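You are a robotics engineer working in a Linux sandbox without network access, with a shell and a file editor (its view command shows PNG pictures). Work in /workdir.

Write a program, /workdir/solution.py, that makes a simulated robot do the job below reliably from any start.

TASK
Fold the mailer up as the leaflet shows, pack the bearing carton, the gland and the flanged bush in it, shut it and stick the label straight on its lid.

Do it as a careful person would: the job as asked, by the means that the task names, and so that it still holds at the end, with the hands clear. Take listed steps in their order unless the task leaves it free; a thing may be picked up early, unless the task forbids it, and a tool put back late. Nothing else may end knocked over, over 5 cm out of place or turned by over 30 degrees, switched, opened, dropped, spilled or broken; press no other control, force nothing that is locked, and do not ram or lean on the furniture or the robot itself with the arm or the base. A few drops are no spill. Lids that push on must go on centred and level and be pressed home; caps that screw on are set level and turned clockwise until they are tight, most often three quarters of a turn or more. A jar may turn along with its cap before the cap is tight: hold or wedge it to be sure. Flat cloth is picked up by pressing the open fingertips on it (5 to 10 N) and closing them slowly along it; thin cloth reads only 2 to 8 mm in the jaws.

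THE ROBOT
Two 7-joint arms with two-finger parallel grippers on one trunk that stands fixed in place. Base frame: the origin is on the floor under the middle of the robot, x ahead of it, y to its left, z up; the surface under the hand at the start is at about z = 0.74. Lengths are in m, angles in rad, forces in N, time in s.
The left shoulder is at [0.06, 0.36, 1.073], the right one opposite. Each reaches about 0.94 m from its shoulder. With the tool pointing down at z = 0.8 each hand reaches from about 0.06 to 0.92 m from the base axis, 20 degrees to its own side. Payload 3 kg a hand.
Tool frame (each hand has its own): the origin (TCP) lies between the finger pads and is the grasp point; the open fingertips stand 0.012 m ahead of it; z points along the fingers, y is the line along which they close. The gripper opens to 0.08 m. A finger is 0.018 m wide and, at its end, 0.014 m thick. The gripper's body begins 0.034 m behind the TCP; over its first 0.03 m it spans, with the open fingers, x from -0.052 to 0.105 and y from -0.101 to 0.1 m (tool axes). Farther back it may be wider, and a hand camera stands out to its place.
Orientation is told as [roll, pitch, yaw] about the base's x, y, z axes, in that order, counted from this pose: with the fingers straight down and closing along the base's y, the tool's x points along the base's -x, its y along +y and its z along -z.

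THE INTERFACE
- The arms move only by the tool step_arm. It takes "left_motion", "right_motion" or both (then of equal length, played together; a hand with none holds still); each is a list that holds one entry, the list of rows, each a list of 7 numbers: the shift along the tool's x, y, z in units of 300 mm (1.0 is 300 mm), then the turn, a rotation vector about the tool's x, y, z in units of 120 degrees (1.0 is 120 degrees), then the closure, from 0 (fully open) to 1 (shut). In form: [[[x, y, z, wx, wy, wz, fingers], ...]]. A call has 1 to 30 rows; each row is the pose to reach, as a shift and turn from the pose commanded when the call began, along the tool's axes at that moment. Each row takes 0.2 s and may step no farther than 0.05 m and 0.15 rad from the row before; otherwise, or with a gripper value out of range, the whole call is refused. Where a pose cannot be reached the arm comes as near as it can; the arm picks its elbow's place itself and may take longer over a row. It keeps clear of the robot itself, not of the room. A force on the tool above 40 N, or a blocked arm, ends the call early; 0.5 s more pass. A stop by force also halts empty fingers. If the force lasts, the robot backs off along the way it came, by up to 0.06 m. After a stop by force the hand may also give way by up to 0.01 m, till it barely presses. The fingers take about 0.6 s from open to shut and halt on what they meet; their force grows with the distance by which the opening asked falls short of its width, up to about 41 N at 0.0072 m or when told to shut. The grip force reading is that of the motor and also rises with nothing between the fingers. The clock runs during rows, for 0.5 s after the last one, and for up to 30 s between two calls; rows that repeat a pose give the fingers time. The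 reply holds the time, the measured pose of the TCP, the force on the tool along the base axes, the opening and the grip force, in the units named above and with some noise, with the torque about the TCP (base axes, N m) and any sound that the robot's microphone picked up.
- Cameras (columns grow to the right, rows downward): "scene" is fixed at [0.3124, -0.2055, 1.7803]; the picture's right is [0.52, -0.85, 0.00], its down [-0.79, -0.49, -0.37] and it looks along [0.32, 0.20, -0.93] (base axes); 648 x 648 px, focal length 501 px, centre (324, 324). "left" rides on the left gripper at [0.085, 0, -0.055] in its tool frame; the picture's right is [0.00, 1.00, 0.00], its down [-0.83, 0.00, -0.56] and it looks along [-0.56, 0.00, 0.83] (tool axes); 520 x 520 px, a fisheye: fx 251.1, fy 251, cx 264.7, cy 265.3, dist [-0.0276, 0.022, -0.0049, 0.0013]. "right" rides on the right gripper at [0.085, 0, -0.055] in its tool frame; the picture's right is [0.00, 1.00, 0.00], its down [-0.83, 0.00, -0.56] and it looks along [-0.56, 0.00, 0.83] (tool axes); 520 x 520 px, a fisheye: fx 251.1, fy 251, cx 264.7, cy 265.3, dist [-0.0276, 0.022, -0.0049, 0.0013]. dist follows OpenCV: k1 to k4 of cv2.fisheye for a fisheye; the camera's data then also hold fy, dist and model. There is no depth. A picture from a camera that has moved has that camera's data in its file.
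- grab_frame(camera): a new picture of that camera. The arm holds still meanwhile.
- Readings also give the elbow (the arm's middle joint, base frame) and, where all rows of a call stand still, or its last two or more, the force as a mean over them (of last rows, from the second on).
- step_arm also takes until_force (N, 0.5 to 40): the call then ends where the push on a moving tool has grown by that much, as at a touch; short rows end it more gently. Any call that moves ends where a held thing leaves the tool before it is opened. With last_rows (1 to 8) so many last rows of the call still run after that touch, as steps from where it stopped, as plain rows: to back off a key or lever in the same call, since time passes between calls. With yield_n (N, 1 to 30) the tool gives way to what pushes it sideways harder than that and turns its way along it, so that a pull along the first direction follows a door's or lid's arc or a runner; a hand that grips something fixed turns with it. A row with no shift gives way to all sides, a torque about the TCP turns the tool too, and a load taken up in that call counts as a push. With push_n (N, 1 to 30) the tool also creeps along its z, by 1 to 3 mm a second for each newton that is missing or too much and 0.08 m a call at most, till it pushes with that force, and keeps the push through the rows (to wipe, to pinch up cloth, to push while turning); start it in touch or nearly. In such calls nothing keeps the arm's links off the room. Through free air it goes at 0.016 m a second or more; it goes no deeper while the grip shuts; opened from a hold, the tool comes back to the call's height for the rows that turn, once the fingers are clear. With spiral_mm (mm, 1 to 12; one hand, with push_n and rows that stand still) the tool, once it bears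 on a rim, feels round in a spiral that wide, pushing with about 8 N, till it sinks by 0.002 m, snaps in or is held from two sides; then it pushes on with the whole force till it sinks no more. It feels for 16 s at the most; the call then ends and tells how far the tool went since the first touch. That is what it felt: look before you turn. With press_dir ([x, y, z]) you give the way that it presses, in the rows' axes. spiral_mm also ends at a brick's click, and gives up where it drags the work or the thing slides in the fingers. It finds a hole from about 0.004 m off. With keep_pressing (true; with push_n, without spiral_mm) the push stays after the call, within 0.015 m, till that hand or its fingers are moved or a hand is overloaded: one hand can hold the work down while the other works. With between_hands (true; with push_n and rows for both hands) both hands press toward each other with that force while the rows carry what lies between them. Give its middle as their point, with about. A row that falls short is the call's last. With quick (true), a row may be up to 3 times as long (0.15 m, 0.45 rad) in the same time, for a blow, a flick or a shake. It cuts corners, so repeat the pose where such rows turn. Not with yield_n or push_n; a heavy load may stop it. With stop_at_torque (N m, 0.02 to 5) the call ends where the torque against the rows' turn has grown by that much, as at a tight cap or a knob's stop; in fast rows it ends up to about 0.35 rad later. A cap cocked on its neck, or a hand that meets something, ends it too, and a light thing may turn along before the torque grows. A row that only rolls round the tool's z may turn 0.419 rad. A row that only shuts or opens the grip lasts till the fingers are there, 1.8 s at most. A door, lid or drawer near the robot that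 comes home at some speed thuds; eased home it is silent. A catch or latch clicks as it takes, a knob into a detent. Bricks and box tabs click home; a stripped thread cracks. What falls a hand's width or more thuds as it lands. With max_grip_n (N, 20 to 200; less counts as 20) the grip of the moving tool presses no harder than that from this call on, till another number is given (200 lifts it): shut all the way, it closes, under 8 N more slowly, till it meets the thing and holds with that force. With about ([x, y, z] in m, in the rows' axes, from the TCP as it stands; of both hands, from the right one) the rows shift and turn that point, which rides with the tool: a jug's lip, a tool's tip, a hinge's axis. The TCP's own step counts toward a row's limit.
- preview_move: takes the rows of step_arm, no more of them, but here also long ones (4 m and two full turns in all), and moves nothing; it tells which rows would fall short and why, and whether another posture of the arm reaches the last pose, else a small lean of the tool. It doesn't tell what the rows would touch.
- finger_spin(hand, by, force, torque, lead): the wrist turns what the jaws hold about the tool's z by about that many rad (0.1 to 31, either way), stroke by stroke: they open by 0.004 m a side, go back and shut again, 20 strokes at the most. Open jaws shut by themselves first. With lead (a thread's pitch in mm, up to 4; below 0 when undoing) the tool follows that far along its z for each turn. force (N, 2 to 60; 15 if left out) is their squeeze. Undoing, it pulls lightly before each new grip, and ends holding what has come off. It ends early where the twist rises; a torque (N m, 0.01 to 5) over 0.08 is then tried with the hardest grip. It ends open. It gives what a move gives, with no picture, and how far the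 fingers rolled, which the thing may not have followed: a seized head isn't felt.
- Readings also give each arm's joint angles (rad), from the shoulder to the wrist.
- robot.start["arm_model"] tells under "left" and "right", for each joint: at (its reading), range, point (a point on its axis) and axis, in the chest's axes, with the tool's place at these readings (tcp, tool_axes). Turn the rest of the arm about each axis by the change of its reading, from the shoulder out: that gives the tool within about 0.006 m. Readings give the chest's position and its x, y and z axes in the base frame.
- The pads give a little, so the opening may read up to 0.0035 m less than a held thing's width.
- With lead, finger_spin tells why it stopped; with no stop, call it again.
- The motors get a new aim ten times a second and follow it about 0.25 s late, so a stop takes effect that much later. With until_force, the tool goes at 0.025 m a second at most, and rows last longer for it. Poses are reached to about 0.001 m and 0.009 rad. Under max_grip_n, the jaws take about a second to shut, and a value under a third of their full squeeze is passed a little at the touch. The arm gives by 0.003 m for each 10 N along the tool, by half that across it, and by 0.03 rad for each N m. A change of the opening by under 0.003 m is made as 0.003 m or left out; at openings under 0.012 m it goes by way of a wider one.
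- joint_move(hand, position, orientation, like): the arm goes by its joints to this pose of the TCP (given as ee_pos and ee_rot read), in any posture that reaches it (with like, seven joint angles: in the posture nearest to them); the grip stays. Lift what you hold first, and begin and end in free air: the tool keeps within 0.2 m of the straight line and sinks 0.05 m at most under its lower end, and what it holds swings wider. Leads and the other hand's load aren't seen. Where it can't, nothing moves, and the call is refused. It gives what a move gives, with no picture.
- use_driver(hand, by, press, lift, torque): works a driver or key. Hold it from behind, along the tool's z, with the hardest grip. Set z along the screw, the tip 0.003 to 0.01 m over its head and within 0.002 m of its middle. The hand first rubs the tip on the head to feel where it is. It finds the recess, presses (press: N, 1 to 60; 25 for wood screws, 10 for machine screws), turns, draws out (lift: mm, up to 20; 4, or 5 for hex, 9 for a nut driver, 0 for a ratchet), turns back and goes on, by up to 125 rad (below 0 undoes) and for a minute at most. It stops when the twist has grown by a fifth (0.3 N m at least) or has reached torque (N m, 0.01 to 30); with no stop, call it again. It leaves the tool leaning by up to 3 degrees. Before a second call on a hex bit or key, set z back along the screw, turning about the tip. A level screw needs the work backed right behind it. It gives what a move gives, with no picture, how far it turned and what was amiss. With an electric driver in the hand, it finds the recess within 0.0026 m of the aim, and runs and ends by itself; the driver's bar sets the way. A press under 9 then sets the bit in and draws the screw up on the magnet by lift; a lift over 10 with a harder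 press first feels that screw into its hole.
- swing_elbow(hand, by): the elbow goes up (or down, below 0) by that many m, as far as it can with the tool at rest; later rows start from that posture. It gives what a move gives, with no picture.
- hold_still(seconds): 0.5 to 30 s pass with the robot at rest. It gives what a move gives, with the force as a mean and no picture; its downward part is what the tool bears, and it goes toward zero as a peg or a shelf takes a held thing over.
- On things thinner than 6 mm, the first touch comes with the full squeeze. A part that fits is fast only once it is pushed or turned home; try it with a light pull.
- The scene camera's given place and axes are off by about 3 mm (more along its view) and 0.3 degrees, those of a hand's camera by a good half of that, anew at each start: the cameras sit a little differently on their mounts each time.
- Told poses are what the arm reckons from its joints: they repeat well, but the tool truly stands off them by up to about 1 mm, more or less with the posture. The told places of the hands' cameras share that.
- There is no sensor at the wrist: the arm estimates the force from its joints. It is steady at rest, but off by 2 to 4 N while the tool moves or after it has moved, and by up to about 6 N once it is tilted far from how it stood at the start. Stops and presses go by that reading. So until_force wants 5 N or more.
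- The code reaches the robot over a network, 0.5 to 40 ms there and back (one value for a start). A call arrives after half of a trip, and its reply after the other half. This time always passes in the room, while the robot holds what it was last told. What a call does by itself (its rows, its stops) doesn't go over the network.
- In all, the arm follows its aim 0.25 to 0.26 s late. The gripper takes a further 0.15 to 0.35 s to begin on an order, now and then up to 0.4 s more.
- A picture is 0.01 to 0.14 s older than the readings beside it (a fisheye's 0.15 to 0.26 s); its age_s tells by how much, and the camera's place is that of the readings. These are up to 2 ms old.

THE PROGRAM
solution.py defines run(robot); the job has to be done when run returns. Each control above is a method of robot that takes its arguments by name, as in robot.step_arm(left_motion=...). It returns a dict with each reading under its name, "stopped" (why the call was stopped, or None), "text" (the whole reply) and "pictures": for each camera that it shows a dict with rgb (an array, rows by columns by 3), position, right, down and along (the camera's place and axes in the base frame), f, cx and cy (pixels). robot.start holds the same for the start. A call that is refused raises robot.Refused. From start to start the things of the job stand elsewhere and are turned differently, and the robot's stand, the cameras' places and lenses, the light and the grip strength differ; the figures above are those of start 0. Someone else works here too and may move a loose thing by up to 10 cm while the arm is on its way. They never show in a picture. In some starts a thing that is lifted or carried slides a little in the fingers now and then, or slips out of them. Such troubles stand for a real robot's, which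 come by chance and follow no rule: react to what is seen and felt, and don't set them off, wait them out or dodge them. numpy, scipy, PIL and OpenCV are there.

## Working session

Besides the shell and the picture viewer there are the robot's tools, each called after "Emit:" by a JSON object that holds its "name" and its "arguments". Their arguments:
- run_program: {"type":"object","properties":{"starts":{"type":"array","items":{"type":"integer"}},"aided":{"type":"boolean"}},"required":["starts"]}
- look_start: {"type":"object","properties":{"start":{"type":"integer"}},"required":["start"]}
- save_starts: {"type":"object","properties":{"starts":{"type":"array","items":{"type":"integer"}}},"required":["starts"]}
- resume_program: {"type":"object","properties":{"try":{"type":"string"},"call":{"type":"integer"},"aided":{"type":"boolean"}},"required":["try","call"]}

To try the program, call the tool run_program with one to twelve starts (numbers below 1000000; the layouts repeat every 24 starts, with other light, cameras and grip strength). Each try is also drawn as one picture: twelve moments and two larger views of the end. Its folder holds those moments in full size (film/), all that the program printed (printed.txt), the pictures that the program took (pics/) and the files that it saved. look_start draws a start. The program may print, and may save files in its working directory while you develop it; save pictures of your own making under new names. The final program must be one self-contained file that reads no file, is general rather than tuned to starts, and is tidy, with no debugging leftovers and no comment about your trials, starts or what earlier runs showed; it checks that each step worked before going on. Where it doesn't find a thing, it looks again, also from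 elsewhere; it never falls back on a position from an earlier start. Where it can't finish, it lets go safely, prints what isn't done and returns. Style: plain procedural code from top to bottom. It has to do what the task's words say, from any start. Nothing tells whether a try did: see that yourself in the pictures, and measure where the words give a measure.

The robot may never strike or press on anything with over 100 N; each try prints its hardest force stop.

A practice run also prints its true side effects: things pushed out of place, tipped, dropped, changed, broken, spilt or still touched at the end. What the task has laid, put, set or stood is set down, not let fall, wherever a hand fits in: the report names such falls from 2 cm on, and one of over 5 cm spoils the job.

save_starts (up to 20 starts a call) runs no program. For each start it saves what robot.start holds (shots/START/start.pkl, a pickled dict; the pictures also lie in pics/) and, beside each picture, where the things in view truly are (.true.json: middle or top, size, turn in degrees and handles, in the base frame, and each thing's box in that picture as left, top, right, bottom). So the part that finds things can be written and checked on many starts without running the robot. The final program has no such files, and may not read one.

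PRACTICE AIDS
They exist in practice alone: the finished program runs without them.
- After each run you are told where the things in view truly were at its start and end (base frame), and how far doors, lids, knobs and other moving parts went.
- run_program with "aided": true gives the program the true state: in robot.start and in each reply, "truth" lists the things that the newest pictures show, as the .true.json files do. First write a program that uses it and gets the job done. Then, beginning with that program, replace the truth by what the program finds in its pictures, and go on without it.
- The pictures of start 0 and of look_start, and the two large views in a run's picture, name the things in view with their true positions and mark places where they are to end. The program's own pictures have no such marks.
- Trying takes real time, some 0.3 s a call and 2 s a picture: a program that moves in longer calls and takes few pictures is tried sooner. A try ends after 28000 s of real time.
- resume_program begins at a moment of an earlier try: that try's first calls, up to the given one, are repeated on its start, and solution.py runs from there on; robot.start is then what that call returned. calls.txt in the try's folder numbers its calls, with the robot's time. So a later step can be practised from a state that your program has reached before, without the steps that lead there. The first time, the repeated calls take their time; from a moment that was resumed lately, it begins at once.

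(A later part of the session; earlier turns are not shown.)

```bash
cd /workdir; cat src/b_fold.py src/dbg.py src/t1.py; cat dev/mk.sh dev/log.sh
```

```text
# ---------------------------------------------------------------- folding

EAR_HINGE, EAR_LENGTH, EAR_ROW = 94.9, 53.0, 84.0


def holder_pose(frame, hand, y=0.0):
    side = SIDE[hand]
    out = 90 - 90 * side
    return tip_pose(frame, (60 * side, y, 7), out, out, 24, -HALF_FINGER)


def hold_floor(frame, hand, y=0.0):
    over = holder_pose(frame, hand, y)
    travel(hand, raised(over, 8), 100)
    move(hand, over, step=4)
    move(hand, raised(over, -6.5), step=1.7)
    press_down(hand, 14, 4)


def ear_tip(frame, side, end, radius, angle, lean, under=0.0):
    """The closed fingers' inner side touches the ear's outer face at a radius, with the tips `under` mm beyond that."""
    out = 90 - 90 * side
    reach = radius * cos(angle) + 1.5 * sin(angle) - under * sin(lean)
    z = 1.5 + radius * sin(angle) - 1.5 * cos(angle) - under * cos(lean)
    return tip_pose(frame, (side * (EAR_HINGE + reach), end * EAR_ROW, z), out, out, lean, HALF_FINGER)


def fold_ear(frame, hand, side, end, dz=-0.5, bite=2.5):
    """Rolls the fingertips under a flat ear's edge, and folds the ear right over onto its wall."""
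    start = ear_tip(frame, side, end, EAR_LENGTH + 5, 0, 0)
    travel(hand, raised(start, 8), 90)
    move(hand, raised(start, 3), raised(start, dz), raised(start, dz), step=2)
    move(hand, raised(ear_tip(frame, side, end, EAR_LENGTH - bite, 0, 0), dz), step=2); st('bite', frame)
    rolling = []
    for lean in range(4, 29, 4):
        angle = np.degrees(np.arcsin(2 * HALF_FINGER * sin(lean) / EAR_LENGTH))
        rolling.append(raised(ear_tip(frame, side, end, EAR_LENGTH - bite, angle, lean), dz))
    move(hand, *rolling); st('rolled', frame)
    move(hand, *[ear_tip(frame, side, end, EAR_LENGTH - r, a, 28, u) for a, r, u in ((18, 2.5, 1), (27, 2, 2), (38, 1, 6), (50, 0, 11))], step=6); st('lifted', frame)
    over = [ear_tip(frame, side, end, EAR_LENGTH, a, lean, 11) for a, lean in ((65, 20), (78, 10), (90, 0))]
    over += [ear_tip(frame, side, end, EAR_LENGTH - 11, a, 0) for a in (105, 120, 135, 150, 162, 172, 178, 178)]
    move(hand, *over, step=12); st('over', frame)
    move(hand, *[ear_tip(frame, side, end, EAR_LENGTH - 11, a, 0) for a in (160, 140, 120)], raised(ear_tip(frame, side, end, EAR_LENGTH, 95, 0), 30), step=20); st('rest', frame)
import pickle
from PIL import Image
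def log(*a):
    with open('log.txt', 'a') as f: f.write(' '.join(str(x) for x in a) + '\n')
def report(stop, reply, options):
    if 'until_force' not in options or 'limit' in stop or 'reach' in stop:
        log('STOP', stop[:90], [l[40:200] for l in reply['text'].split('\n') if 'out of reach' in l])
def snap(cam, name=None):
    if cam != 'scene': note(S['robot'].hold_still(seconds=0.5))
    pic = note(S['robot'].grab_frame(camera=cam))['pictures'][cam]
    if name:
        pickle.dump((pic, S['last']), open(name + '.pkl', 'wb')); Image.fromarray(pic['rgb']).save(name + '.png')
    return pic
def truth(): return {t['name']: t for t in S['last'].get('truth', [])}
def tangles(): return {n[7:]: t['now'] for n, t in truth().items() if 'now' in t}
PAN = {'front wall': (None, (0, -59), (-1, 0), (0, -91.3)), 'back wall': (None, (0, 59), (1, 0), (0, 91.6)),
       'lid': ('back wall', (0, 124.1), (1, 0), (0, 181.4)), 'tuck flap': ('lid', (0, 238.7), (1, 0), (0, 267.7))}
for s_, n_ in ((1, 'right'), (-1, 'left')):
    PAN[n_ + ' outer wall'] = (None, (s_ * 98.3, 0), (0, -s_), (s_ * 131, 0))
    PAN[n_ + ' wall top'] = (n_ + ' outer wall', (s_ * 163.3, 0), (0, -s_), (s_ * 166.8, 0))
    PAN[n_ + ' inner wall'] = (n_ + ' wall top', (s_ * 170, 0), (0, -s_), (s_ * 202.2, 0))
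    PAN[n_ + ' front ear'] = ('front wall', (s_ * 94.9, -92.2), (0, -s_), (s_ * 121.3, -90.1))
    PAN[n_ + ' back ear'] = ('back wall', (s_ * 94.9, 92.3), (0, -s_), (s_ * 121.3, 90.2))
    PAN[n_ + ' lid wing'] = ('lid', (s_ * 86.9, 179.9), (0, -s_), (s_ * 111, 182.1))
def fkp(name, A, pt):
    pt = np.array(pt, float)
    while name:
        par, pv, ax, _ = PAN[name]; pv = np.array([*pv, 1.5])
        pt = pv + turn([*ax, 0.0], A[name]) @ (pt - pv); name = par
    return pt
def true_frame():
    Tt = truth(); A = tangles(); a = []; b = []
    if 'mailer' in Tt: a.append([0, 0, 1.5]); b.append(Tt['mailer']['centre'])
    for n in A:
        for key, pt, nm in (('pivot', PAN[n][1], PAN[n][0]), ('centre', PAN[n][3], n)):
            try: a.append(fkp(nm, A, [*pt, 1.5])); b.append(Tt['mailer ' + n][key])
            except KeyError: pass
    if not a: return None
    a = np.array(a)[:, :2] / 1000; b = np.array(b)[:, :2]; am = a.mean(0); bm = b.mean(0); a -= am; b = b - bm
    y = np.degrees(np.arctan2((a[:, 0] * b[:, 1] - a[:, 1] * b[:, 0]).sum(), (a * b).sum())) if np.abs(a).max() > 0.04 else Tt['mailer']['yaw']
    return (*(bm - turn(UP, y)[:2, :2] @ am), y)
def short(n): return {'lid': 'lid', 'tuck flap': 'tuck'}.get(n) or ''.join(w[0] for w in n.split())
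def st(tag, F, hands=HANDS):
    out = [tag, 't%.0f' % S['last']['time']]
    for h in hands:
        out.append('%s(%.1f %.1f %.1f) F(%.0f %.0f %.0f) g%.1f' % (h[0].upper(), *local(F, measured(h)[0]), *(force(h) @ turn(UP, F[2])), opening(h)))
    G = true_frame()
    if G: out.append('M(%.1f %.1f %.1f)' % (*local(F, [*G[:2], 0])[:2], wrap(G[2] - F[2])))
    m = truth().get('mailer')
    if m and m['tilt']: out.append('tilt%d' % m['tilt'])
    out.append(' '.join('%s=%.0f' % (short(n), a) for n, a in sorted(tangles().items()) if abs(a) >= 1.5))
    out += [l[:50] for l in S['last']['text'].split('\n') if 'click' in l or 'thud' in l or 'crack' in l]
    log(*out)
def run(robot):
    begin(robot)
    try: main()
    except Trouble as e: log('TROUBLE', e); snap('scene', 'trouble')
def nick(F,hand,side,y,hinge,L,bite,adv,dz,top,rate,cam=-90):
    out=90-90*side
    w=lambda s,z: tip_pose(F,(side*(hinge+s),y,z),cam,out,3,-40,80)
    travel(hand,w(L+5,10),70); snap(hand)
    move(hand,w(L+4,3.2),step=4); move(hand,w(L+4,0.7+dz),w(L-bite,0.7+dz),step=1.7); st('--%s %s %s %s'%(bite,adv,dz,rate),F)
    move(hand,*[w(np.sqrt(L*L-z*z)+1.5*z/L-bite-adv*z,z+0.7+dz) for z in np.arange(rate,top+0.1,rate)]); st('  top',F,[hand])
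    move(hand,w(L+8,top)); st('  off',F,[hand])
def main():
    snap('right'); snap('scene'); F = true_frame()
    hold_floor(F,'right',-20)
    nick(F,'left',-1,-84,94.9,55.3,2,0.1,-0.5,25,5); F=true_frame()
    nick(F,'left',-1,84,94.9,55.3,1,0.15,0,24,3); F=true_frame()
    nick(F,'left',-1,0,98.3,135,2,0.08,-0.5,48,6); F=true_frame()
    release_press('right',120); travel('left',tip_pose(F,(-200,0,150),180)); travel('right',tip_pose(F,(200,0,150),0)); hold_floor(F,'left',-20)
    nick(F,'right',1,-84,94.9,55.3,3,0.05,-0.5,24,8); snap('scene')
#!/bin/bash
cd /workdir; cat "$@" > solution.py; python3 -m py_compile solution.py
#!/bin/bash
cd /workdir; date; for d in $(ls -d runs/* | tail -${1:-1}); do echo $d; grep -v '  off' $d/log.txt | cut -c1-${2:-210}; done
```

```bash
cd /workdir; cat dev/lib0.py | head -150; echo ------; cat dev/h1.py; echo ------; cat dev/e4.py
```

```text
import numpy as np, pickle, json
from scipy.spatial.transform import Rotation as Rot
from PIL import Image
R0 = np.diag([-1.0, 1.0, -1.0])
S = {}
class Abort(Exception): pass
def run(robot):
    init(robot)
    try: main(robot)
    except Abort: print('ABORT'); snap('scene','abort')
def rpy(r, p, y):
    return Rot.from_euler('xyz', [r, p, y]).as_matrix() @ R0
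def deg(r, p, y):
    return rpy(*np.radians([r, p, y]))
def to_rpy(R):
    return Rot.from_matrix(R @ R0.T).as_euler('xyz')
def look_R(z, x_hint):
    z = np.array(z, float); z /= np.linalg.norm(z)
    x = np.array(x_hint, float); x -= z * (x @ z); x /= np.linalg.norm(x)
    return np.column_stack([x, np.cross(z, x), z])
def measured(h):
    r = S['last']
    return np.array(r[h + '_ee_pos']), rpy(*r[h + '_ee_rot'])
def init(robot):
    S['robot'] = robot; S['last'] = robot.start; S['cmd'] = {}; S['grip'] = {}; S['n'] = 0
    for h in ('left', 'right'):
        S['cmd'][h] = measured(h); S['grip'][h] = float(np.clip(1 - robot.start[h + '_finger_gap'] / 0.08, 0, 1))
def note(r):
    for k, v in r.items():
        if k != 'pictures': S['last'] = {**S['last'], k: v}
def interp(a, b, step, astep):
    (p0, Ra, g0), (p1, Rb, g1) = a, b
    w = Rot.from_matrix(Ra.T @ Rb).as_rotvec()
    n = int(max(1, np.ceil(np.linalg.norm(p1 - p0) / step - 1e-6), np.ceil(np.linalg.norm(w) / astep - 1e-6)))
    return n
def play(paths, step=0.04, astep=0.13, **kw):
    """paths: hand -> list of (p, R, g); equal lengths"""
    hands = list(paths)
    cur = {h: (*S['cmd'][h], S['grip'][h]) for h in hands}
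    rows = {h: [] for h in hands}
    for i in range(len(paths[hands[0]])):
        nxt = {}
        for h in hands:
            p, R, g = paths[h][i]
            nxt[h] = (cur[h][0] if p is None else np.array(p, float), cur[h][1] if R is None else R, cur[h][2] if g is None else g)
        n = max(interp(cur[h], nxt[h], step, astep) for h in hands)
        for h in hands:
            w = Rot.from_matrix(cur[h][1].T @ nxt[h][1]).as_rotvec()
            for k in range(1, n + 1):
                t = k / n
                rows[h].append((cur[h][0] + t * (nxt[h][0] - cur[h][0]), cur[h][1] @ Rot.from_rotvec(w * t).as_matrix(), cur[h][2] + t * (nxt[h][2] - cur[h][2])))
        cur = nxt
    N = len(rows[hands[0]]); i = 0
    while i < N:
        j = min(N, i + 30)
        for h in hands:
            for k in range(i, j):
                if Rot.from_matrix(S['cmd'][h][1].T @ rows[h][k][1]).magnitude() > 2.0 or np.abs(S['cmd'][h][1].T @ (rows[h][k][0] - S['cmd'][h][0])).max() > 0.29:
                    j = min(j, k); break
        args = {}
        for h in hands:
            p0, Ra = S['cmd'][h]
            args[h + '_motion'] = [[[*map(float, Ra.T @ (p - p0) / 0.3), *map(float, Rot.from_matrix(Ra.T @ R).as_rotvec() / np.radians(120)), float(g)] for p, R, g in rows[h][i:j]]]
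        r = S['robot'].step_arm(**args, **kw); note(r); S['n'] += 1
        for h in hands:
            S['cmd'][h] = rows[h][j - 1][:2]; S['grip'][h] = rows[h][j - 1][2]
        if 'out of reach' in r['text'] and not r['stopped']:
            print('SHORT', [l[:230] for l in r['text'].split('\n') if 'out of reach' in l])
            for h in hands:
                if h + ' hand out of reach' in r['text']: S['cmd'][h] = measured(h)
            raise Abort()
        if r['stopped']:
            if 'until_force' not in kw: print('STOPPED', r['stopped'])
            for h in (hands if 'until_force' in kw and 'limit' not in r['stopped'] else ('left','right')): S['cmd'][h] = measured(h)
            return r
        for h in hands:
            e = measured(h)[0] - S['cmd'][h][0]; ea = Rot.from_matrix(measured(h)[1].T @ S['cmd'][h][1]).magnitude()
            if np.linalg.norm(e) > 0.004 or ea > 0.04: print('  off', h, np.round(e * 1000, 1), round(ea, 3), extra(r))
        i = j
    return r
def go(h, p=None, R=None, g=None, **kw):
    return play({h: [(p, R, g)]}, **kw)
def snap(cam, name, wait=True):
    if wait and cam != 'scene': note(S['robot'].hold_still(seconds=0.5))
    r = S['robot'].grab_frame(camera=cam); note(r)
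    pic = r['pictures'][cam]
    pickle.dump(pic, open(name + '.pkl', 'wb'))
    Image.fromarray(pic['rgb']).save(name + '.png')
    return pic
def truth():
    return {t['name']: t for t in S['last'].get('truth', [])}
def show(tag=''):
    r = S['last']
    print(tag, 't=%.1f' % r['time'], *['| %s p=%s F=%s gap=%.4f' % (h[0], r[h + '_ee_pos'], r[h + '_wrist_force'], r[h + '_finger_gap']) for h in ('left', 'right')])

def extra(r):
    return [l for l in r['text'].split('\n') if not l.startswith(('left_', 'right_', 'chest', 'time', 'left joints allow', 'right joints allow'))]
def angles():
    return ' '.join('%s=%.0f' % (''.join(w[0] for w in n.split()[1:]) if n != 'mailer lid' else 'lid', t['now']) for n, t in sorted(truth().items()) if 'now' in t)
def mframe():
    t = truth()['mailer']; y = np.radians(t['yaw'])
    return np.array([*t['centre'][:2], 0.74]), Rot.from_euler('z', y).as_matrix()
def setM(x=None, y=None, yaw=None):
    if x is None: S['M'] = mframe()
    else: S['M'] = (np.array([x, y, 0.74]), Rot.from_euler('z', np.radians(yaw)).as_matrix())
def P(x, y, z):
    return S['M'][0] + S['M'][1] @ np.array([x, y, z]) / 1000
def D(x, y, z):
    return S['M'][1] @ np.array([x, y, z], float)
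def T(z, x):
    return look_R(D(*z), D(*x))
def inM(p):
    return S['M'][1].T @ (np.array(p) - S['M'][0]) * 1000
def sd(a): return np.sin(np.radians(a))
def cd(a): return np.cos(np.radians(a))
def st(tag=''):
    r = S['last']; t = truth().get('mailer')
    out = [tag]
    for h in ('left', 'right'):
        out.append('%s %s F%s g%.1f' % (h[0].upper(), np.round(inM(r[h + '_ee_pos']), 1).tolist(), np.round(S['M'][1].T @ r[h + '_wrist_force'], 1).tolist(), r[h + '_finger_gap'] * 1000))
    if t: out.append('M%s z%.0f t%.0f' % (rel(), inM(t['centre'])[2], t['tilt']))
    out.append(' '.join(a for a in angles().split() if not a.endswith(('=0', '=-0'))))
    snd = [l[:70] for l in extra(r) if l != 'taken' and not l.startswith('stop') and 'by as much as was asked' not in l]
    print(' | '.join(out), snd if snd else '')
def print(*a, **k):
    with open('log.txt', 'a') as f: f.write(' '.join(str(x) for x in a) + '\n')
# name: parent, pivot, axis, centre
PAN = {'front wall': (None, (0, -59), (-1, 0), (0, -91.3)), 'back wall': (None, (0, 59), (1, 0), (0, 91.6)),
       'lid': ('back wall', (0, 124.1), (1, 0), (0, 181.4)), 'tuck flap': ('lid', (0, 238.7), (1, 0), (0, 267.7))}
for s_, n_ in ((1, 'right'), (-1, 'left')):
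    PAN[n_ + ' outer wall'] = (None, (s_ * 98.3, 0), (0, -s_), (s_ * 131, 0))
    PAN[n_ + ' wall top'] = (n_ + ' outer wall', (s_ * 163.3, 0), (0, -s_), (s_ * 166.8, 0))
    PAN[n_ + ' inner wall'] = (n_ + ' wall top', (s_ * 170, 0), (0, -s_), (s_ * 202.2, 0))
    PAN[n_ + ' front ear'] = ('front wall', (s_ * 94.9, -92.2), (0, -s_), (s_ * 121.3, -90.1))
    PAN[n_ + ' back ear'] = ('back wall', (s_ * 94.9, 92.3), (0, -s_), (s_ * 121.3, 90.2))
    PAN[n_ + ' lid wing'] = ('lid', (s_ * 86.9, 179.9), (0, -s_), (s_ * 111, 182.1))
def fkp(name, A, pt):
    pt = np.array(pt, float)
    while name:
        par, pv, ax, _ = PAN[name]; pv = np.array([*pv, 1.5])
        pt = pv + Rot.from_rotvec(np.array([*ax, 0.0]) * np.radians(A[name])).apply(pt - pv); name = par
    return pt
def tangles():
    return {n[7:]: t['now'] for n, t in truth().items() if 'now' in t}
def mframe():
    Tt = truth(); A = tangles(); a = [[0, 0, 1.5], [0, 4, 1.5]]; b = [Tt['mailer']['centre'], Tt['mailer inside']['top']] if 'mailer inside' in Tt else [Tt['mailer']['centre']]
    a = a[:len(b)]
    for n in A:
        for key, pt, nm in (('pivot', PAN[n][1], PAN[n][0]), ('centre', PAN[n][3], n)):
            try: a.append(fkp(nm, A, [*pt, 1.5])); b.append(Tt['mailer ' + n][key])
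------
def fing(X,Y,z,lean,gap):
    R=T([-sd(lean),0,-cd(lean)],[0,-1,0]); s=np.sign((R.T@D(1,0,0))[1])
    return at(P(X,Y,z),R,[0,s*gap/2,12]),R,1-gap/80
def inner(X,Y,z,lean,gap,back):
    R=T([-sd(lean),0,-cd(lean)],[0,-1,0]); s=np.sign((R.T@D(1,0,0))[1])
    return at(P(X,Y,z),R,[0,-s*(gap/2+back),12]),R,1-gap/80
def side(b,t,i,r,off=0):
    a=b+t+i
    return (98.3+65*cd(b)+6.7*cd(b+t)+r*cd(a)+off*sd(a), 1.5+65*sd(b)+6.7*sd(b+t)+r*sd(a)-off*cd(a))
def tq(): print('     T',np.round(S['M'][1].T@S['last']['right_wrist_torque'],2))

def grip(b,t,i,Y,r=41):
    x,z=side(b,t,i,r); return fing(x,Y,z,90-b-t-i,0)
def sr(tag):
    r=S['last']; A=tangles()
    print(tag,'R',np.round(inM(r['right_ee_pos']),1),'F',np.round(S['M'][1].T@r['right_wrist_force'],1),'g%.1f'%(r['right_finger_gap']*1000),'M',rel(),[A.get(k) for k in ('right outer wall','right wall top','right inner wall','front wall','right front ear')],[l[:90] for l in extra(r) if l != 'taken' and 'by as much as was asked' not in l])
def finish(Y):
    for a in (245,260,270):
        be=a-90; t=be-95; l=15*(270-a)/85
        x,z=side(90,t,be-t,40,1.5); g=(100.3-x)/cd(l)
        play({'right':[inner(x,Y,z,l,g,0)]},step=0.008); sr('a%d g%.0f'%(a,g))
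    p,R=S['cmd']['right']
    play({'right':[(p,R,1)]*4},max_grip_n=20); sr('squeeze')
    for d in (3,6,9):
        r=go('right',p-[0,0,d/1000]); sr('down%d'%d)
        if r['stopped']: break
    p,R=S['cmd']['right']
    play({'right':[(p+[0,0,0.005],R,0.5)]*4+[(p+[0,0,0.08],R,0.5)]}); sr('open'); snap('right','a3')
def top(lean,gap,z=28,X=99.8,Y=15):
    x=X+(68-z)*max(0,-np.tan(np.radians(lean)))
    return fing(x,Y,z,lean,gap)
def sure(paths,**kw):
    r=play(paths,**kw)
    if r['stopped'] and 'left the tool' in r['stopped']: r=play({h:v[-1:] for h,v in paths.items()},**kw)
    return r
def Rm(axis,a): return Rot.from_rotvec(D(*axis)*np.radians(a)).as_matrix()
def sr(tag,h='right',keys=('front wall','back wall')):
    r=S['last']; A=tangles()
    print(tag,h[0],np.round(inM(r[h+'_ee_pos']),1),'F',np.round(S['M'][1].T@r[h+'_wrist_force'],1),'g%.1f f%.0f'%(r[h+'_finger_gap']*1000,r[h+'_finger_force']),'M',rel(),[A.get(k) for k in keys],[l[:60] for l in extra(r) if l != 'taken' and 'by as much as was asked' not in l and not l.startswith('stop')] or '')
------
def main(robot):
    setM()
    RL=T([0,0,-1],[0,-1,0]); XR=60
    def pose(y,z,t,roll=0,slide=0):
        R=T([0,sd(t),-cd(t)],[1,0,0]); s=np.sign((R.T@D(0,-1,0))[1])
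        zz=R[:,2]*cd(roll)-R[:,0]*sd(roll); R2=look_R(zz,R[:,0])
        return (at(P(XR,y,z),R2,[-7,40*s,12])+R[:,2]*slide/1000,R2,0)
    def hz():
        t=truth()['mailer front wall']; return round((t['handles'][0][2] if 'handles' in t else t['centre'][2])*1000-741.5,1)
    play({'left':[(P(-150,170,160),RL,0),(P(0,170,120),RL,0),(P(0,170,25),RL,0)],'right':[(P(100,-90,160),RL,0),pose(-130,80,2.5),pose(-130,30,2.5)]})
    snap('right','a0'); snap('scene','s0')
    play({'right':[pose(-129,8,2.5),pose(-128,-.5,2.5),pose(-126,-.5,2.5)],'left':[(P(0,170,18),RL,0),(P(0,170,11),RL,0),(P(0,170,11),RL,0)]},step=0.008)
    y=lambda h:-123.5+2+0.05*h+h*h/500
    play({'right':[pose(y(0),-.5,2.5)]},step=0.002); st('low')
    play({'right':[pose(y(h),h,2.5) for h in np.arange(3,34,3)]},step=0.01); print('lift',hz())
    play({'right':[pose(y(33),33,2.5,r) for r in range(5,21,5)]}); print('roll',hz())
    play({'right':[pose(y(33),33,t,20) for t in range(5,41,5)]}); print('tilt',hz())
    play({'right':[pose(y(33),33,40,20*(1-k/5),k*3.5) for k in range(1,6)]}); print('slide',hz()); st()
    if hz()<10: return
    RL=T([0.2,-0.2,-1],[0,1,0])
    play({'left':[(P(0,170,60),None,1),(P(-50,60,60),T([0.2,0,-1],[-1,0,0]),1),(P(-50,25,45),RL,1)]})
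    go('left',P(-50,25,12),step=0.006); setM(); st('hold')
    def q(y,z,t=25):
        R=T([0,sd(t),-cd(t)],[1,0,0]); return (at(P(XR+7,y,z),R,[0,40*np.sign((R.T@D(0,-1,0))[1]),12]),R,0)
    def Q(th,r=52): return q(-59-r*cd(th)-1.5*sd(th),1.5+r*sd(th)-1.5*cd(th),40-th*0.3 if th<50 else max(0,75-th))
    cur=20
    for top in (60,90,115):
        r=play({'right':[Q(t) for t in range(cur,top+1,5)]},step=0.012)
        a0=tangles()['front wall']; F=S['M'][1].T@S['last']['right_wrist_force']
        cur=top//10*5-20
        play({'right':[Q(t) for t in range(top,cur-1,-5)]},step=0.012)
        print('RESULT',a0,tangles()['front wall'],F.round(1))
```

```bash
cd /workdir; cat dev/e10.py; echo -----; cat dev/kin.py; echo ----; cat dev/cam.py; ls runs/046_start4 runs/046_start4/pics | head -40
```

```text
def main(robot):
    snap('right','a0'); snap('scene','s0'); setM(); Y=15; sr('start')
    play({'left':[(None,None,0.4)]*4}); sr('free')
    for a in (185,200,215,230):
        be=a-90; t=min(be*0.85,90); l=15 if a<=185 else 15*(270-a)/85
        x,z=side(90,t,be-t,40,1.5); g=(100.3-x)/cd(l)
        sure({'right':[inner(x,Y,z,l,g,0)]},step=0.008); sr('a%d g%.0f'%(a,g))
    sure({'right':[top(-2,34,31),top(-7,30,29)]},step=0.008); sr('lean')
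    for g in (24,18,12):
        sure({'right':[top(-7,g+2,29)[:2]+(1-g/80,)]*2}); sr('g%d'%g)
    p,R=S['cmd']['right']
    sure({'right':[(p,R,1)]*3},max_grip_n=20); sr('g20')
    for d in (4,8,12):
        r=sure({'right':[(p-[0,0,d/1000],R,1)]*2}); sr('down%d'%d)
    p,R=measured('right')
    sure({'right':[(p,R,1)]+[(p,R,0.5)]*2}); sr('open')
    go('right',p+[0,0,0.08]); sr('up'); snap('right','a3'); note(robot.hold_still(seconds=10)); sr('later')
-----
import numpy as np, pickle
from scipy.spatial.transform import Rotation as Rot
ST=pickle.load(open('/workdir/shots/4/start.pkl','rb'))
CH=np.array([0,0,1.073])
def rodr(a,t):
    K=np.array([[0,-a[2],a[1]],[a[2],0,-a[0]],[-a[1],a[0],0]]); return np.eye(3)+np.sin(t)*K+(1-np.cos(t))*K@K
class Arm:
    def __init__(s,h):
        m=ST['arm_model'][h]; s.h=h; s.q0=np.array(m['at']); s.lim=np.array(m['range']); s.P=np.array(m['point'])+CH; s.A=np.array(m['axis']); s.A/=np.linalg.norm(s.A,axis=1)[:,None]
        s.t=np.array(m['tcp'])+CH; s.R=Rot.from_matrix(np.array(m['tool_axes']).T).as_matrix()
        s.home=np.array([0,0,0,2.1,0,1.0,0])
    def fk(s,q):
        R=np.eye(3); t=np.zeros(3); P=[];A=[];F=[]
        for i in range(7):
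            P.append(R@s.P[i]+t); A.append(R@s.A[i]); Q=rodr(s.A[i],q[i]-s.q0[i]); t=t+R@(s.P[i]-Q@s.P[i]); R=R@Q
        return R@s.t+t,R@s.R,np.array(P),np.array(A)
    def ik(s,p,R,q,n=40,null=0.0):
        q=np.array(q,float)
        for it in range(n):
            t,Rt,P,A=s.fk(q); e=np.r_[p-t,0.3*Rot.from_matrix(R@Rt.T).as_rotvec()]
            if np.linalg.norm(e)<2e-4 and (it>8 or not null): break
            J=np.vstack([np.cross(A,t-P).T,0.3*A.T])
            u=(q-s.lim.mean(1))/(np.ptp(s.lim,axis=1)/2); w=1/(1+20*np.clip(np.abs(u)-0.85,0,1)**2/0.0225)
            Jp=(J*w).T@np.linalg.inv((J*w)@J.T+1e-5*np.eye(6)); dq=Jp@e
            if null: dq+=(np.eye(7)-Jp@J)@(-null*u**3*w)
            m=np.abs(dq).max(); q=np.clip(q+dq*min(1,0.3/max(m,1e-9)),s.lim[:,0],s.lim[:,1])
        t,Rt,P,A=s.fk(q)
        return q,np.linalg.norm(p-t)+0.3*Rot.from_matrix(R@Rt.T).magnitude()
    def margin(s,q): return np.minimum(q-s.lim[:,0],s.lim[:,1]-q)
    def balls(s,q,gap=0.08):
        t,R,P,A=s.fk(q); B=[]
        def seg(a,b,r,n): B.extend([(*(a+(b-a)*k/(n-1)),r) for k in range(n)])
        seg(P[0]-[0,0,0.3],P[0],0.075,4); seg(P[0],P[2],0.065,5); seg(P[3]-A[3]*0.05,P[3]+A[3]*0.05,0.06,2)
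        w=P[4]; f=A[4]*np.sign(A[4]@(P[4]-P[3])); e=w-f*0.384
        seg(e,w-f*0.2,0.062,4); sgn=1
        seg(w-f*0.2+A[5]*0.04*sgn,w+A[5]*0.08*sgn,0.05,4); seg(w-A[5]*0.02,w,0.055,2)
        z=R[:,2]; seg(t-z*0.245,t-z*0.13,0.048,3)
        return np.array(B)
ARM={h:Arm(h) for h in ('left','right')}
def look_R(z,xh):
    z=np.array(z,float); z/=np.linalg.norm(z); x=np.array(xh,float); x-=z*(x@z); x/=np.linalg.norm(x); return np.column_stack([x,np.cross(z,x),z])
def best(h,p,R):
    a=ARM[h]; out=(-9,None)
    for q7 in (-2.5,-0.8,1.0):
        q,e=a.ik(np.array(p),R,[0.3,0.3,0,2.1,0,0.8,q7],60,0.3)
        if e<2e-3 and a.margin(q).min()>out[0]: out=(a.margin(q).min(),q)
    return out
----
import numpy as np, cv2, pickle
def project(pic, P):
    P=np.asarray(P,float); d=P-np.asarray(pic['position'])
    x=d@np.asarray(pic['right']); y=d@np.asarray(pic['down']); z=d@np.asarray(pic['along'])
    if pic.get('model')=='fisheye':
        r=np.hypot(x,y); th=np.arctan2(r,z); k=pic['dist']; t2=th*th
        td=th*(1+t2*(k[0]+t2*(k[1]+t2*(k[2]+t2*k[3])))); s=td/np.maximum(r,1e-9)
        return np.stack([pic['f']*x*s+pic['cx'],pic['fy']*y*s+pic['cy']],-1)
    z=np.maximum(z,1e-6)
    return np.stack([pic['f']*x/z+pic['cx'],pic['f']*y/z+pic['cy']],-1)
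def ortho(pic,o,ex,ey,xr,yr,res,off=0.0):
    xs=np.arange(xr[0],xr[1],res); ys=np.arange(yr[1],yr[0],-res)
    X,Y=np.meshgrid(xs,ys); P=np.asarray(o)+X[...,None]*np.asarray(ex)+Y[...,None]*np.asarray(ey)
    uv=project(pic,P).astype(np.float32)+off
    return cv2.remap(pic['rgb'],uv[...,0],uv[...,1],cv2.INTER_CUBIC)
def grid(im,xr,yr,res,step=0.01):
    im=im.copy(); ov=im.copy()
    for x in np.arange(np.ceil(xr[0]/step),xr[1]/step):
        c=int(round((x*step-xr[0])/res)); cv2.line(ov,(c,0),(c,im.shape[0]),(255,255,0) if x%5==0 else (255,255,255),1)
        if x%5==0: cv2.putText(im,'%d'%round(x*step*1000),(c+2,12),0,0.45,(0,0,0),1)
    for y in np.arange(np.ceil(yr[0]/step),yr[1]/step):
        c=int(round((yr[1]-y*step)/res)); cv2.line(ov,(0,c),(im.shape[1],c),(255,255,0) if y%5==0 else (255,255,255),1)
        if y%5==0: cv2.putText(im,'%d'%round(y*step*1000),(2,c-2),0,0.45,(0,0,0),1)
    return cv2.addWeighted(im,0.75,ov,0.25,0)
runs/046_start4:
calls.txt
film
film.png
log.txt
pics
printed.txt
solution.py

runs/046_start4/pics:
003_right.json
003_right.png
004_scene.json
004_scene.png
013_left.json
013_left.png
021_left.json
021_left.png
029_left.json
029_left.png
047_right.json
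047_right.png
053_scene.json
053_scene.png
```

View /workdir/start0/pics/000_scene.png

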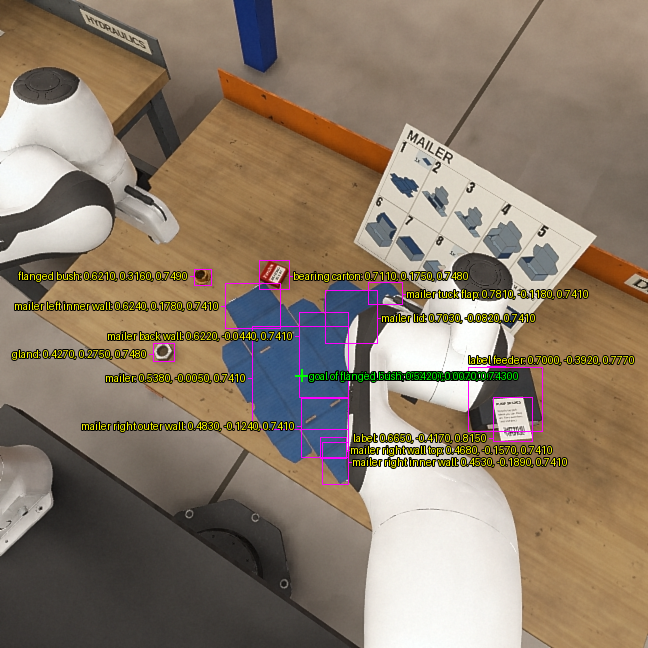

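```bash
cd /workdir; cat dev/e11.py; for d in runs/0{25,26,27,28,29,30,31,32,33,34,35}_*; do echo "== $d $(wc -l < $d/log.txt)"; done; grep -l "151\|153" runs/*/log.txt
```

```text
def main(robot):
    snap('right','a0'); snap('left','a1'); snap('scene','s0'); setM(); st('start'); p,R=measured('right'); print(np.round(S['M'][1].T@R,2).tolist())
    for s in (1,-1): print(np.round(inM(p+R@np.array([0,s*0.04,0.012])),1))
    W=lambda a: (p+D(0,-48*(cd(a)-cd(140)),48*(sd(a)-sd(140)))/1000,R,0)
    for a in (145,150,155,160,165,170,175):
        r=play({'right':[W(a)]*2}); st('a%d'%a)
        if r['stopped'] or S['last']['right_wrist_force'][2]>28: break
    note(robot.hold_still(seconds=8)); st('held')
    play({'right':[W(b) for b in range(a,60,-10)]},step=0.012); st('rest'); snap('scene','s1')
== runs/025_start4 13
== runs/026_start4 11
== runs/027_start4 27
== runs/028_start4 5
== runs/029_start4 22
== runs/030_start4 15
== runs/031_start4 9
== runs/032_start4 22
== runs/033_start4 18
== runs/034_start4 1
== runs/035_start4 2
runs/033_start4/log.txt
```

```bash
cd /workdir; for n in 032 033 029 030 027; do echo == $n; cut -c1-230 runs/${n}_start4/log.txt; done
```

```text
== 032
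start R [101.6  14.   93.7] F [2.9 1.4 3.2] g49.8 M [0.0, 0.0, 0.0] [90.5, 46.7, 12.2, 90.5, 93.7] []
free R [101.5  14.1  93.8] F [2.  1.3 3.5] g50.0 M [-0.1, 0.0, 0.0] [90.5, 46.9, 11.9, 87.3, 93.7] []
a185 g50 R [79.2 15.8 72.7] F [3.4 1.6 9.5] g49.8 M [-8.4, 1.4, -0.7] [94.9, 67.0, 23.0, 78.3, 117.4] []
  off right [1.2 0.4 5.6] 0.012 []
a200 g48 R [79.  16.2 66.4] F [ 3.8  1.  13.6] g47.0 M [-8.4, 1.5, -0.7] [94.9, 43.3, 67.1, 77.7, 112.0] []
a215 g43 R [80.3 15.4 53. ] F [1.9 3.  1.1] g43.0 M [-7.5, 1.0, -0.6] [88.1, 49.3, 84.7, 76.4, 89.0] []
a230 g36 R [83.2 15.1 47.6] F [-0.4  1.6  4.6] g36.2 M [-1.8, 0.7, -0.3] [88.5, 47.6, 93.5, 76.5, 89.1] []
  off right [0.4 3.  4.3] 0.009 []
lean R [85.2 15.4 43.4] F [-2.5  0.3 10.5] g33.0 M [0.2, 1.0, -0.2] [89.2, 43.3, 108.1, 77.0, 89.3] []
  off right [0.5 2.5 3.8] 0.008 []
g24 R [87.7 15.5 43.1] F [-3.4  0.5 11.2] g28.0 M [0.5, 0.7, -0.1] [89.6, 43.1, 113.2, 77.4, 89.4] []
g18 R [91.5 15.6 42.5] F [-2.8 -0.3  9.9] g22.5 M [1.9, 0.6, -0.0] [89.7, 47.1, 115.9, 78.3, 89.5] []
g12 R [96.  15.8 41.2] F [0.  1.7 6.2] g14.7 M [3.0, 0.6, 0.0] [90.4, 50.5, 122.9, 79.4, 89.9] []
g20 R [95.9 15.3 40.5] F [-1.2  1.6  1.4] g11.5 M [1.5, 0.5, 0.0] [90.5, 53.9, 124.0, 80.0, 90.1] []
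down4 R [96.2 15.3 40. ] F [ 3.4 -0.1 12.3] g10.5 M [1.3, 0.6, -0.0] [90.4, 56.9, 122.4, 80.6, 90.0] []
  off right [ 0.7 -0.2  7.2] 0.011 []
down8 R [96.3 15.7 39.3] F [ 6.4 -3.2 20.9] g10.5 M [1.2, 0.6, 0.0] [90.4, 57.4, 122.1, 80.9, 90.0] []
  off right [ 1.3 -0.2  8.9] 0.009 []
down12 R [96.4 16.3 37. ] F [ 7.6 -3.6 26.4] g10.5 M [1.1, 0.6, 0.0] [90.4, 57.3, 122.1, 81.3, 90.0] []
open R [96.4 16.3 37. ] F [0.6 1.4 2.8] g39.8 M [4.1, 0.3, 0.2] [89.8, 53.0, 106.7, 81.4, 89.5] []
up R [ 95.6  16.  116. ] F [ 0.7  1.1 -2.9] g39.5 M [4.1, 0.3, -1.2] [53.3, 33.2, 72.3, 75.7, 87.3] []
later R [ 96.2  16.5 116.1] F [ 0.4  1.9 -1. ] g39.5 M [4.1, 0.3, -1.2] [53.3, 33.2, 72.2, 75.5, 87.3] []
== 033
start | L [-69.8, 115.2, 16.1] F[-4.9, -6.8, 28.0] g0.0 | R [64.4, 20.9, 45.1] F[0.8, -6.1, 5.3] g80.0 | M[0.0, 0.0, -0.0] z2 t0 | fw=142 rfe=-13 
[[1.0, 0.0, 0.0], [0.0, -1.0, -0.01], [0.0, 0.01, -1.0]]
[ 64.5 -19.2  33.4]
[64.2 60.8 32.8]
a145 | L [-69.8, 115.2, 16.1] F[-4.7, -6.3, 27.8] g0.0 | R [64.1, 22.7, 42.3] F[4.0, -12.3, 11.9] g80.0 | M[-0.0, -0.0, -0.0] z1 t0 | fw=146 rfe=-18 
a150 | L [-69.8, 115.3, 16.1] F[-4.6, -5.9, 27.3] g0.0 | R [64.3, 24.3, 40.0] F[1.7, -14.7, 16.4] g80.0 | M[-0.0, 0.0, -0.0] z1 t0 | fw=148 rfe=-25 
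a155 | L [-69.8, 115.3, 16.1] F[-4.3, -5.2, 27.1] g0.0 | R [64.2, 25.6, 37.9] F[5.2, -18.2, 21.8] g80.0 | M[-0.1, -0.0, -0.0] z1 t0 | fw=151 rfe=-32 
  off right [-2.4  0.5  4.9] 0.022 []
a160 | L [-69.8, 115.3, 16.1] F[-4.6, -5.3, 26.6] g0.0 | R [63.9, 26.8, 35.6] F[6.5, -18.7, 26.6] g80.0 | M[-0.0, 0.0, -0.0] z1 t0 | fw=154 rfe=-42 
  off right [-1.7  0.4  4.9] 0.02 []
a165 | L [-69.8, 115.3, 16.1] F[-4.4, -5.5, 26.9] g0.0 | R [64.0, 28.8, 31.6] F[6.3, -19.2, 24.0] g80.0 | M[-0.1, 0.0, -0.0] z1 t0 | fw=159 rfe=-59 
  off right [-1.3  0.2  5.4] 0.02 []
a170 | L [-69.8, 115.3, 16.1] F[-4.4, -5.2, 26.7] g0.0 | R [64.2, 30.1, 28.0] F[4.8, -15.9, 24.4] g80.0 | M[-0.0, 0.1, 0.0] z1 t0 | fw=163 rfe=-76 
  off right [-1.5  0.7  8.1] 0.028 []
a175 | L [-69.8, 115.3, 16.1] F[-4.0, -4.7, 26.0] g0.0 | R [63.7, 30.4, 26.5] F[7.0, -19.9, 31.2] g80.0 | M[-0.0, 0.1, 0.0] z1 t0 | fw=164 rfe=-79 
held | L [-69.8, 115.4, 16.1] F[-4.2, -4.4, 26.0] g0.0 | R [63.6, 30.6, 26.5] F[6.5, -19.5, 30.6] g80.0 | M[0.0, 0.2, 0.0] z1 t0 | fw=164 rfe=-79 
  off right [ 3.5  0.6 -3.2] 0.021 []
rest | L [-69.8, 115.4, 16.1] F[-4.8, -6.3, 28.0] g0.0 | R [63.8, -32.7, 54.5] F[0.7, 5.8, 1.4] g80.0 | M[-0.1, 0.5, -0.0] z2 t0 | fw=98 rfe=-45 
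== 029
  off left [ 0.  0. -4.] 0.001 []
pinch R [188.   15.4  85.3] F [ 0.7 -0.7  1.4] g2.7 M [0.0, 0.7, 0.1] [36.8, 7.5, 7.4, 90.3, 93.7] []
beta R [141.   15.5  74.7] F [1.4 0.6 2.7] g2.7 M [-0.1, 0.2, 0.3] [20.6, 14.8, 81.5, 90.2, 93.7] []
rest R [205.4  14.8 142.2] F [ 0.6  1.2 -3.4] g39.8 M [-0.4, 0.1, 0.2] [16.7, 3.8, 41.8, 90.3, 93.7] []
up R [165.7  15.3  90.5] F [ 1.3  1.  -0.9] g54.8 M [-0.1, -0.0, 0.2] [43.5, 11.0, 73.3, 90.4, 93.7] []
up R [102.4  15.6  85.6] F [3.7 1.6 0.6] g54.8 M [-0.3, -0.1, 0.1] [82.9, 11.2, 74.6, 90.4, 93.7] []
a185 g45 R [81.5 15.3 76.7] F [3.  2.1 2.1] g44.7 M [-0.2, -0.1, 0.1] [90.5, 13.6, 81.3, 90.4, 93.7] []
a200 g43 R [80.7 14.5 67.3] F [1.  1.7 0.5] g45.0 M [-0.2, -0.1, 0.1] [90.4, 13.5, 95.7, 90.4, 93.7] []
a215 g40 R [81.8 16.  59.1] F [0.9 2.2 1.9] g40.0 M [-0.2, -0.1, 0.1] [90.4, 13.3, 110.3, 90.4, 93.7] []
a230 g34 R [84.3 15.  50.9] F [3.1 1.9 1.4] g34.3 M [-0.4, -0.1, 0.1] [89.7, 12.3, 125.8, 90.4, 93.7] []
a245 g26 R [88.2 15.6 46.1] F [-0.2  0.   0.2] g24.5 M [-0.2, -0.1, 0.1] [90.4, 13.2, 139.3, 90.4, 90.0] []
STOPPED stopped in row 1 (right hand): the held thing left the tool; the commanded pose is now the measured one
a260 g17 R [92.7 15.  41.3] F [-2.8  0.  -0.5] g17.5 M [0.4, -0.3, -0.1] [90.4, 38.6, 128.7, 90.4, 90.1] ['stopped in row 1 (right hand): the held thing left the tool; the commanded pose is now the']
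a270 g10 R [94.8 15.1 39.6] F [-3.5  1.9  0.8] g12.0 M [0.9, -0.4, -0.3] [90.5, 47.8, 126.5, 90.5, 90.2] []
squeeze R [95.6 15.6 39.3] F [-1.2  2.9 -0.6] g8.8 M [0.3, -0.3, -0.1] [90.5, 55.7, 123.6, 90.5, 89.9] []
down3 R [95.6 15.7 38.8] F [0.2 1.7 4.3] g8.8 M [0.4, -0.3, -0.1] [90.5, 56.5, 122.9, 90.5, 89.9] []
  off right [ 0.8 -0.3  5.7] 0.005 []
down6 R [95.5 15.8 38.8] F [ 0.2 -1.3 12. ] g8.8 M [0.4, -0.3, -0.1] [90.5, 57.1, 122.3, 90.5, 89.9] []
  off right [ 0.8 -0.3  8.6] 0.004 []
down9 R [95.5 15.8 38.7] F [ 1.6 -4.1 19.3] g9.0 M [0.3, -0.2, -0.0] [90.4, 57.8, 121.7, 90.5, 89.9] []
open R [ 96.   15.8 110.8] F [ 0.8  2.  -0.7] g40.0 M [0.1, -0.1, -0.0] [51.5, 28.7, 74.7, 90.3, 89.1] []
free R [ 95.8  15.9 110.6] F [ 0.6  1.4 -0.8] g40.0 M [0.0, 0.3, -0.2] [51.5, 28.7, 74.6, 76.8, 89.1] []
== 030
start R [84.  14.6 47. ] F [0.1 2.5 2.8] g36.2 M [0.0, 0.0, 0.0] [89.8, 98.9, 39.1, 90.4, 92.8] []
lean R [88.1 14.8 38.8] F [-1.2  2.5  1.8] g28.3 M [0.1, -0.2, -0.0] [89.9, 99.0, 60.9, 90.4, 92.5] []
g24 R [89.  15.  38.9] F [-2.8  2.4 -0.6] g25.7 M [0.5, -0.0, -0.1] [89.1, 97.8, 63.6, 90.4, 89.5] []
g18 R [92.3 14.8 40.3] F [-1.   0.3  2.6] g19.8 M [1.5, -0.1, -0.3] [90.0, 78.1, 90.3, 90.2, 91.1] []
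STOPPED stopped in row 2 (right hand): the held thing left the tool; the commanded pose is now the measured one
g12 R [96.2 15.2 40.7] F [1.3 2.2 4.5] g10.5 M [0.9, 0.1, -0.0] [90.4, 73.9, 106.3, 90.1, 89.9] []
l-4 R [96.5 15.  41.1] F [0.6 2.  1.9] g9.7 M [1.1, -0.1, -0.2] [90.4, 70.9, 109.2, 90.1, 89.9] []
l-1 R [96.  15.1 41. ] F [4.1 5.1 0.2] g9.0 M [0.4, -0.1, 0.0] [90.3, 68.0, 112.0, 90.1, 89.9] []
l2 R [96.  15.4 41.1] F [3.  4.4 0.7] g9.0 M [0.3, 0.1, 0.0] [90.2, 65.3, 114.6, 90.1, 89.7] []
l0 R [95.5 15.4 41. ] F [4.5 1.7 1.3] g9.0 M [0.2, 0.2, 0.0] [90.3, 66.6, 113.3, 90.1, 89.9] []
open14 R [94.4 15.1 41.2] F [-0.1  1.2  0.8] g15.0 M [1.1, 0.2, -0.1] [89.5, 73.2, 99.2, 90.1, 90.7] []
open20 R [93.9 14.9 40.4] F [-0.5  1.8 -1.7] g20.0 M [1.0, 0.2, -0.1] [89.1, 73.2, 95.8, 90.1, 89.5] []
open40 R [93.8 14.9 40.5] F [-0.1  2.3 -1.7] g40.0 M [0.9, 0.2, -0.1] [88.2, 71.8, 84.4, 90.1, 89.4] []
up R [ 93.6  14.8 120.7] F [ 2.8  1.8 -2.6] g40.0 M [1.0, 0.2, -0.1] [51.7, 53.4, 62.8, 90.1, 89.1] []
free R [ 93.5  14.9 120.3] F [ 2.2  1.1 -2.3] g40.0 M [1.0, 0.0, -0.1] [51.2, 53.3, 61.8, 78.8, 89.1] []
== 027
  off left [ 0.  0. -4.] 0.001 []
start | L [-53.9, -58.0, 40.8] F[-3.4, -3.2, 10.5] g2.7 | R [195.9, 33.4, 46.8] F[2.0, -0.9, 0.8] g80.0 | M[0.0, 0.0, 0.0] z2 t0 | fw=91 liw=1 low=1 lwt=1 rfe=94 riw=3 row=8 rwt=4 
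b15 | L [-53.7, -58.2, 40.8] F[-2.0, -1.2, 9.3] g2.7 | R [184.5, 15.4, 70.1] F[2.3, 2.8, -2.1] g80.0 | M[0.5, 0.0, -0.1] z2 t0 | fw=90 liw=1 low=1 lwt=1 rfe=94 riw=7 row=16 rwt=8 
b25 | L [-53.6, -58.2, 40.8] F[-4.7, -2.3, 13.0] g2.7 | R [174.0, 15.5, 89.9] F[3.2, 1.5, -3.4] g80.0 | M[0.4, 0.0, -0.1] z2 t0 | fw=90 liw=1 low=1 lwt=1 rfe=94 riw=7 row=25 rwt=8 
b40 | L [-53.6, -58.2, 40.8] F[-0.4, 0.3, 6.3] g2.7 | R [150.6, 15.2, 112.5] F[2.4, 2.2, -1.5] g80.0 | M[0.2, 0.3, 0.1] z2 t0 | fw=90 liw=1 low=1 lwt=1 rfe=94 riw=7 row=40 rwt=8 
b55 | L [-53.6, -58.1, 40.8] F[-2.8, -1.2, 8.1] g2.7 | R [119.2, 15.9, 123.1] F[2.8, 3.1, -3.4] g80.0 | M[0.1, 0.6, 0.2] z2 t0 | fw=90 liw=1 low=1 lwt=1 rfe=94 riw=7 row=56 rwt=7 
b70 | L [-53.6, -58.2, 40.8] F[-1.4, -0.3, 5.2] g2.7 | R [87.7, 15.8, 123.9] F[2.5, 0.9, -2.2] g80.0 | M[0.1, 0.4, 0.2] z2 t0 | fw=90 liw=1 low=1 lwt=1 rfe=94 riw=6 row=71 rwt=7 
b84 | L [-53.6, -57.9, 40.8] F[-4.3, -4.2, 7.6] g2.7 | R [57.4, 15.7, 120.0] F[2.3, 2.1, -1.4] g80.0 | M[-0.0, 0.7, 0.2] z2 t0 | fw=90 low=1 lwt=1 rfe=94 riw=6 row=86 rwt=6 
rest | L [-53.6, -57.9, 40.7] F[-1.2, 0.0, 7.0] g2.7 | R [201.4, 15.2, 184.2] F[2.1, 1.2, -1.2] g80.0 | M[0.5, 0.3, -0.1] z2 t0 | fw=90 lbe=1 liw=1 low=1 lwt=1 rfe=94 riw=1 rwt=1 
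up | L [-54.5, -57.9, 40.6] F[-3.0, -3.4, 8.3] g2.7 | R [126.2, 15.2, 116.2] F[2.6, 2.7, -0.1] g40.0 | M[-1.1, 0.6, 0.4] z2 t0 | fw=90 liw=1 low=1 lwt=1 rfe=94 riw=5 row=90 rwt=6 
a110 g50 | L [-54.5, -57.9, 40.6] F[-3.5, -3.6, 7.8] g2.7 | R [124.9, 15.2, 111.8] F[4.0, 3.7, 0.2] g49.5 | M[-1.1, 0.4, 0.4] z2 t0 | fw=90 liw=1 low=1 lwt=1 rfe=94 riw=9 row=90 rwt=10 
a130 g50 | L [-54.5, -57.9, 40.6] F[-3.1, -3.2, 7.5] g2.7 | R [111.0, 15.4, 105.0] F[5.1, 0.9, 1.8] g49.5 | M[-1.1, 0.6, 0.4] z2 t0 | fw=90 liw=1 low=1 lwt=1 rfe=94 riw=13 row=90 rwt=26 
a150 g50 | L [-54.5, -57.9, 40.6] F[-3.2, -3.4, 8.2] g2.7 | R [100.4, 15.5, 93.3] F[2.7, 1.2, 3.6] g49.8 | M[-1.1, 0.6, 0.4] z1 t0 | fw=90 low=1 lwt=1 rfe=94 riw=12 row=90 rwt=47 
a170 g50 | L [-54.5, -57.8, 40.6] F[-2.9, -3.3, 7.7] g2.7 | R [79.7, 15.4, 82.4] F[2.1, -0.8, 2.9] g50.0 | M[-1.2, 0.8, 0.5] z1 t0 | fw=90 low=1 lwt=1 rfe=94 riw=11 row=90 rwt=69 
a185 g50 | L [-54.4, -57.8, 40.6] F[-2.6, -3.0, 7.6] g2.7 | R [79.4, 15.5, 70.3] F[-0.7, 2.8, 2.9] g50.0 | M[-1.2, 0.9, 0.6] z1 t0 | fw=90 low=1 lwt=1 rfe=94 riw=11 row=90 rwt=84 
a200 g48 | L [-54.2, -57.7, 40.6] F[-3.3, -3.6, 7.9] g2.7 | R [79.5, 15.1, 60.9] F[-0.6, 1.0, 0.2] g47.0 | M[-1.0, 0.8, 0.4] z1 t0 | fw=90 low=1 lwt=1 rfe=93 riw=11 row=90 rwt=98 
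a215 g43 | L [-54.1, -57.7, 40.6] F[-2.9, -3.0, 7.8] g2.7 | R [81.0, 15.8, 53.4] F[0.4, 2.1, 3.8] g43.2 | M[-0.7, 0.7, 0.4] z1 t0 | fw=90 low=1 lwt=1 rfe=93 riw=24 row=90 rwt=99 
a230 g36 | L [-54.0, -57.8, 40.4] F[-1.5, -2.2, 6.6] g2.7 | R [83.4, 15.9, 46.8] F[-0.1, 2.1, 3.0] g36.2 | M[-0.3, 0.7, 0.2] z1 t0 | fw=90 low=1 lwt=1 rfe=93 riw=39 row=90 rwt=99 
a245 g27 | L [-54.1, -57.9, 40.4] F[-1.6, -2.8, 7.8] g2.7 | R [87.2, 15.6, 41.7] F[-1.7, 3.1, 1.0] g27.5 | M[-0.3, 0.3, 0.1] z1 t0 | fw=90 low=1 lwt=1 rfe=93 riw=54 row=90 rwt=99 
a260 g17 | L [-53.5, -58.0, 40.4] F[0.1, -2.4, 6.7] g2.7 | R [90.5, 15.6, 40.8] F[-5.5, 0.7, 4.8] g21.3 | M[0.4, 0.1, -0.1] z1 t0 | fw=90 low=1 lwt=1 rfe=90 riw=64 row=89 rwt=98 
  off right [0.3 3.3 2.8] 0.026 []
a270 g10 | L [-52.6, -58.0, 40.4] F[1.5, -1.6, 7.7] g2.7 | R [91.9, 15.3, 41.3] F[-5.2, -1.3, 5.4] g20.3 | M[1.4, 0.2, -0.1] z1 t0 | fw=90 low=1 lwt=1 rfe=90 riw=69 row=89 rwt=94 
  off right [0.3 3.2 3. ] 0.019 []
squeeze | L [-52.6, -58.0, 40.4] F[1.5, -1.8, 7.8] g2.7 | R [92.0, 15.3, 41.5] F[-6.1, 0.5, 6.4] g20.3 | M[1.3, 0.2, -0.1] z1 t0 | fw=90 low=1 lwt=1 rfe=90 riw=70 row=89 rwt=93 
open | L [-53.2, -58.0, 40.5] F[-1.2, -0.6, 6.1] g2.7 | R [94.7, 15.4, 117.8] F[-1.2, 2.5, -0.7] g39.8 | M[0.6, 0.0, -0.1] z2 t0 | fw=90 liw=1 low=1 lwt=1 rfe=89 riw=38 row=51 rwt=57 
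  off left [-0.2 -0.4 -4.4] 0.006 []
free | L [-53.5, -58.2, 40.4] F[-3.1, -1.7, 1.2] g39.8 | R [94.9, 15.7, 117.7] F[0.2, 2.4, -0.9] g39.8 | M[0.2, 0.3, -0.2] z2 t0 | fw=77 lfe=1 liw=1 low=1 lwt=1 rfe=89 riw=38 row=51 rwt=57 
```

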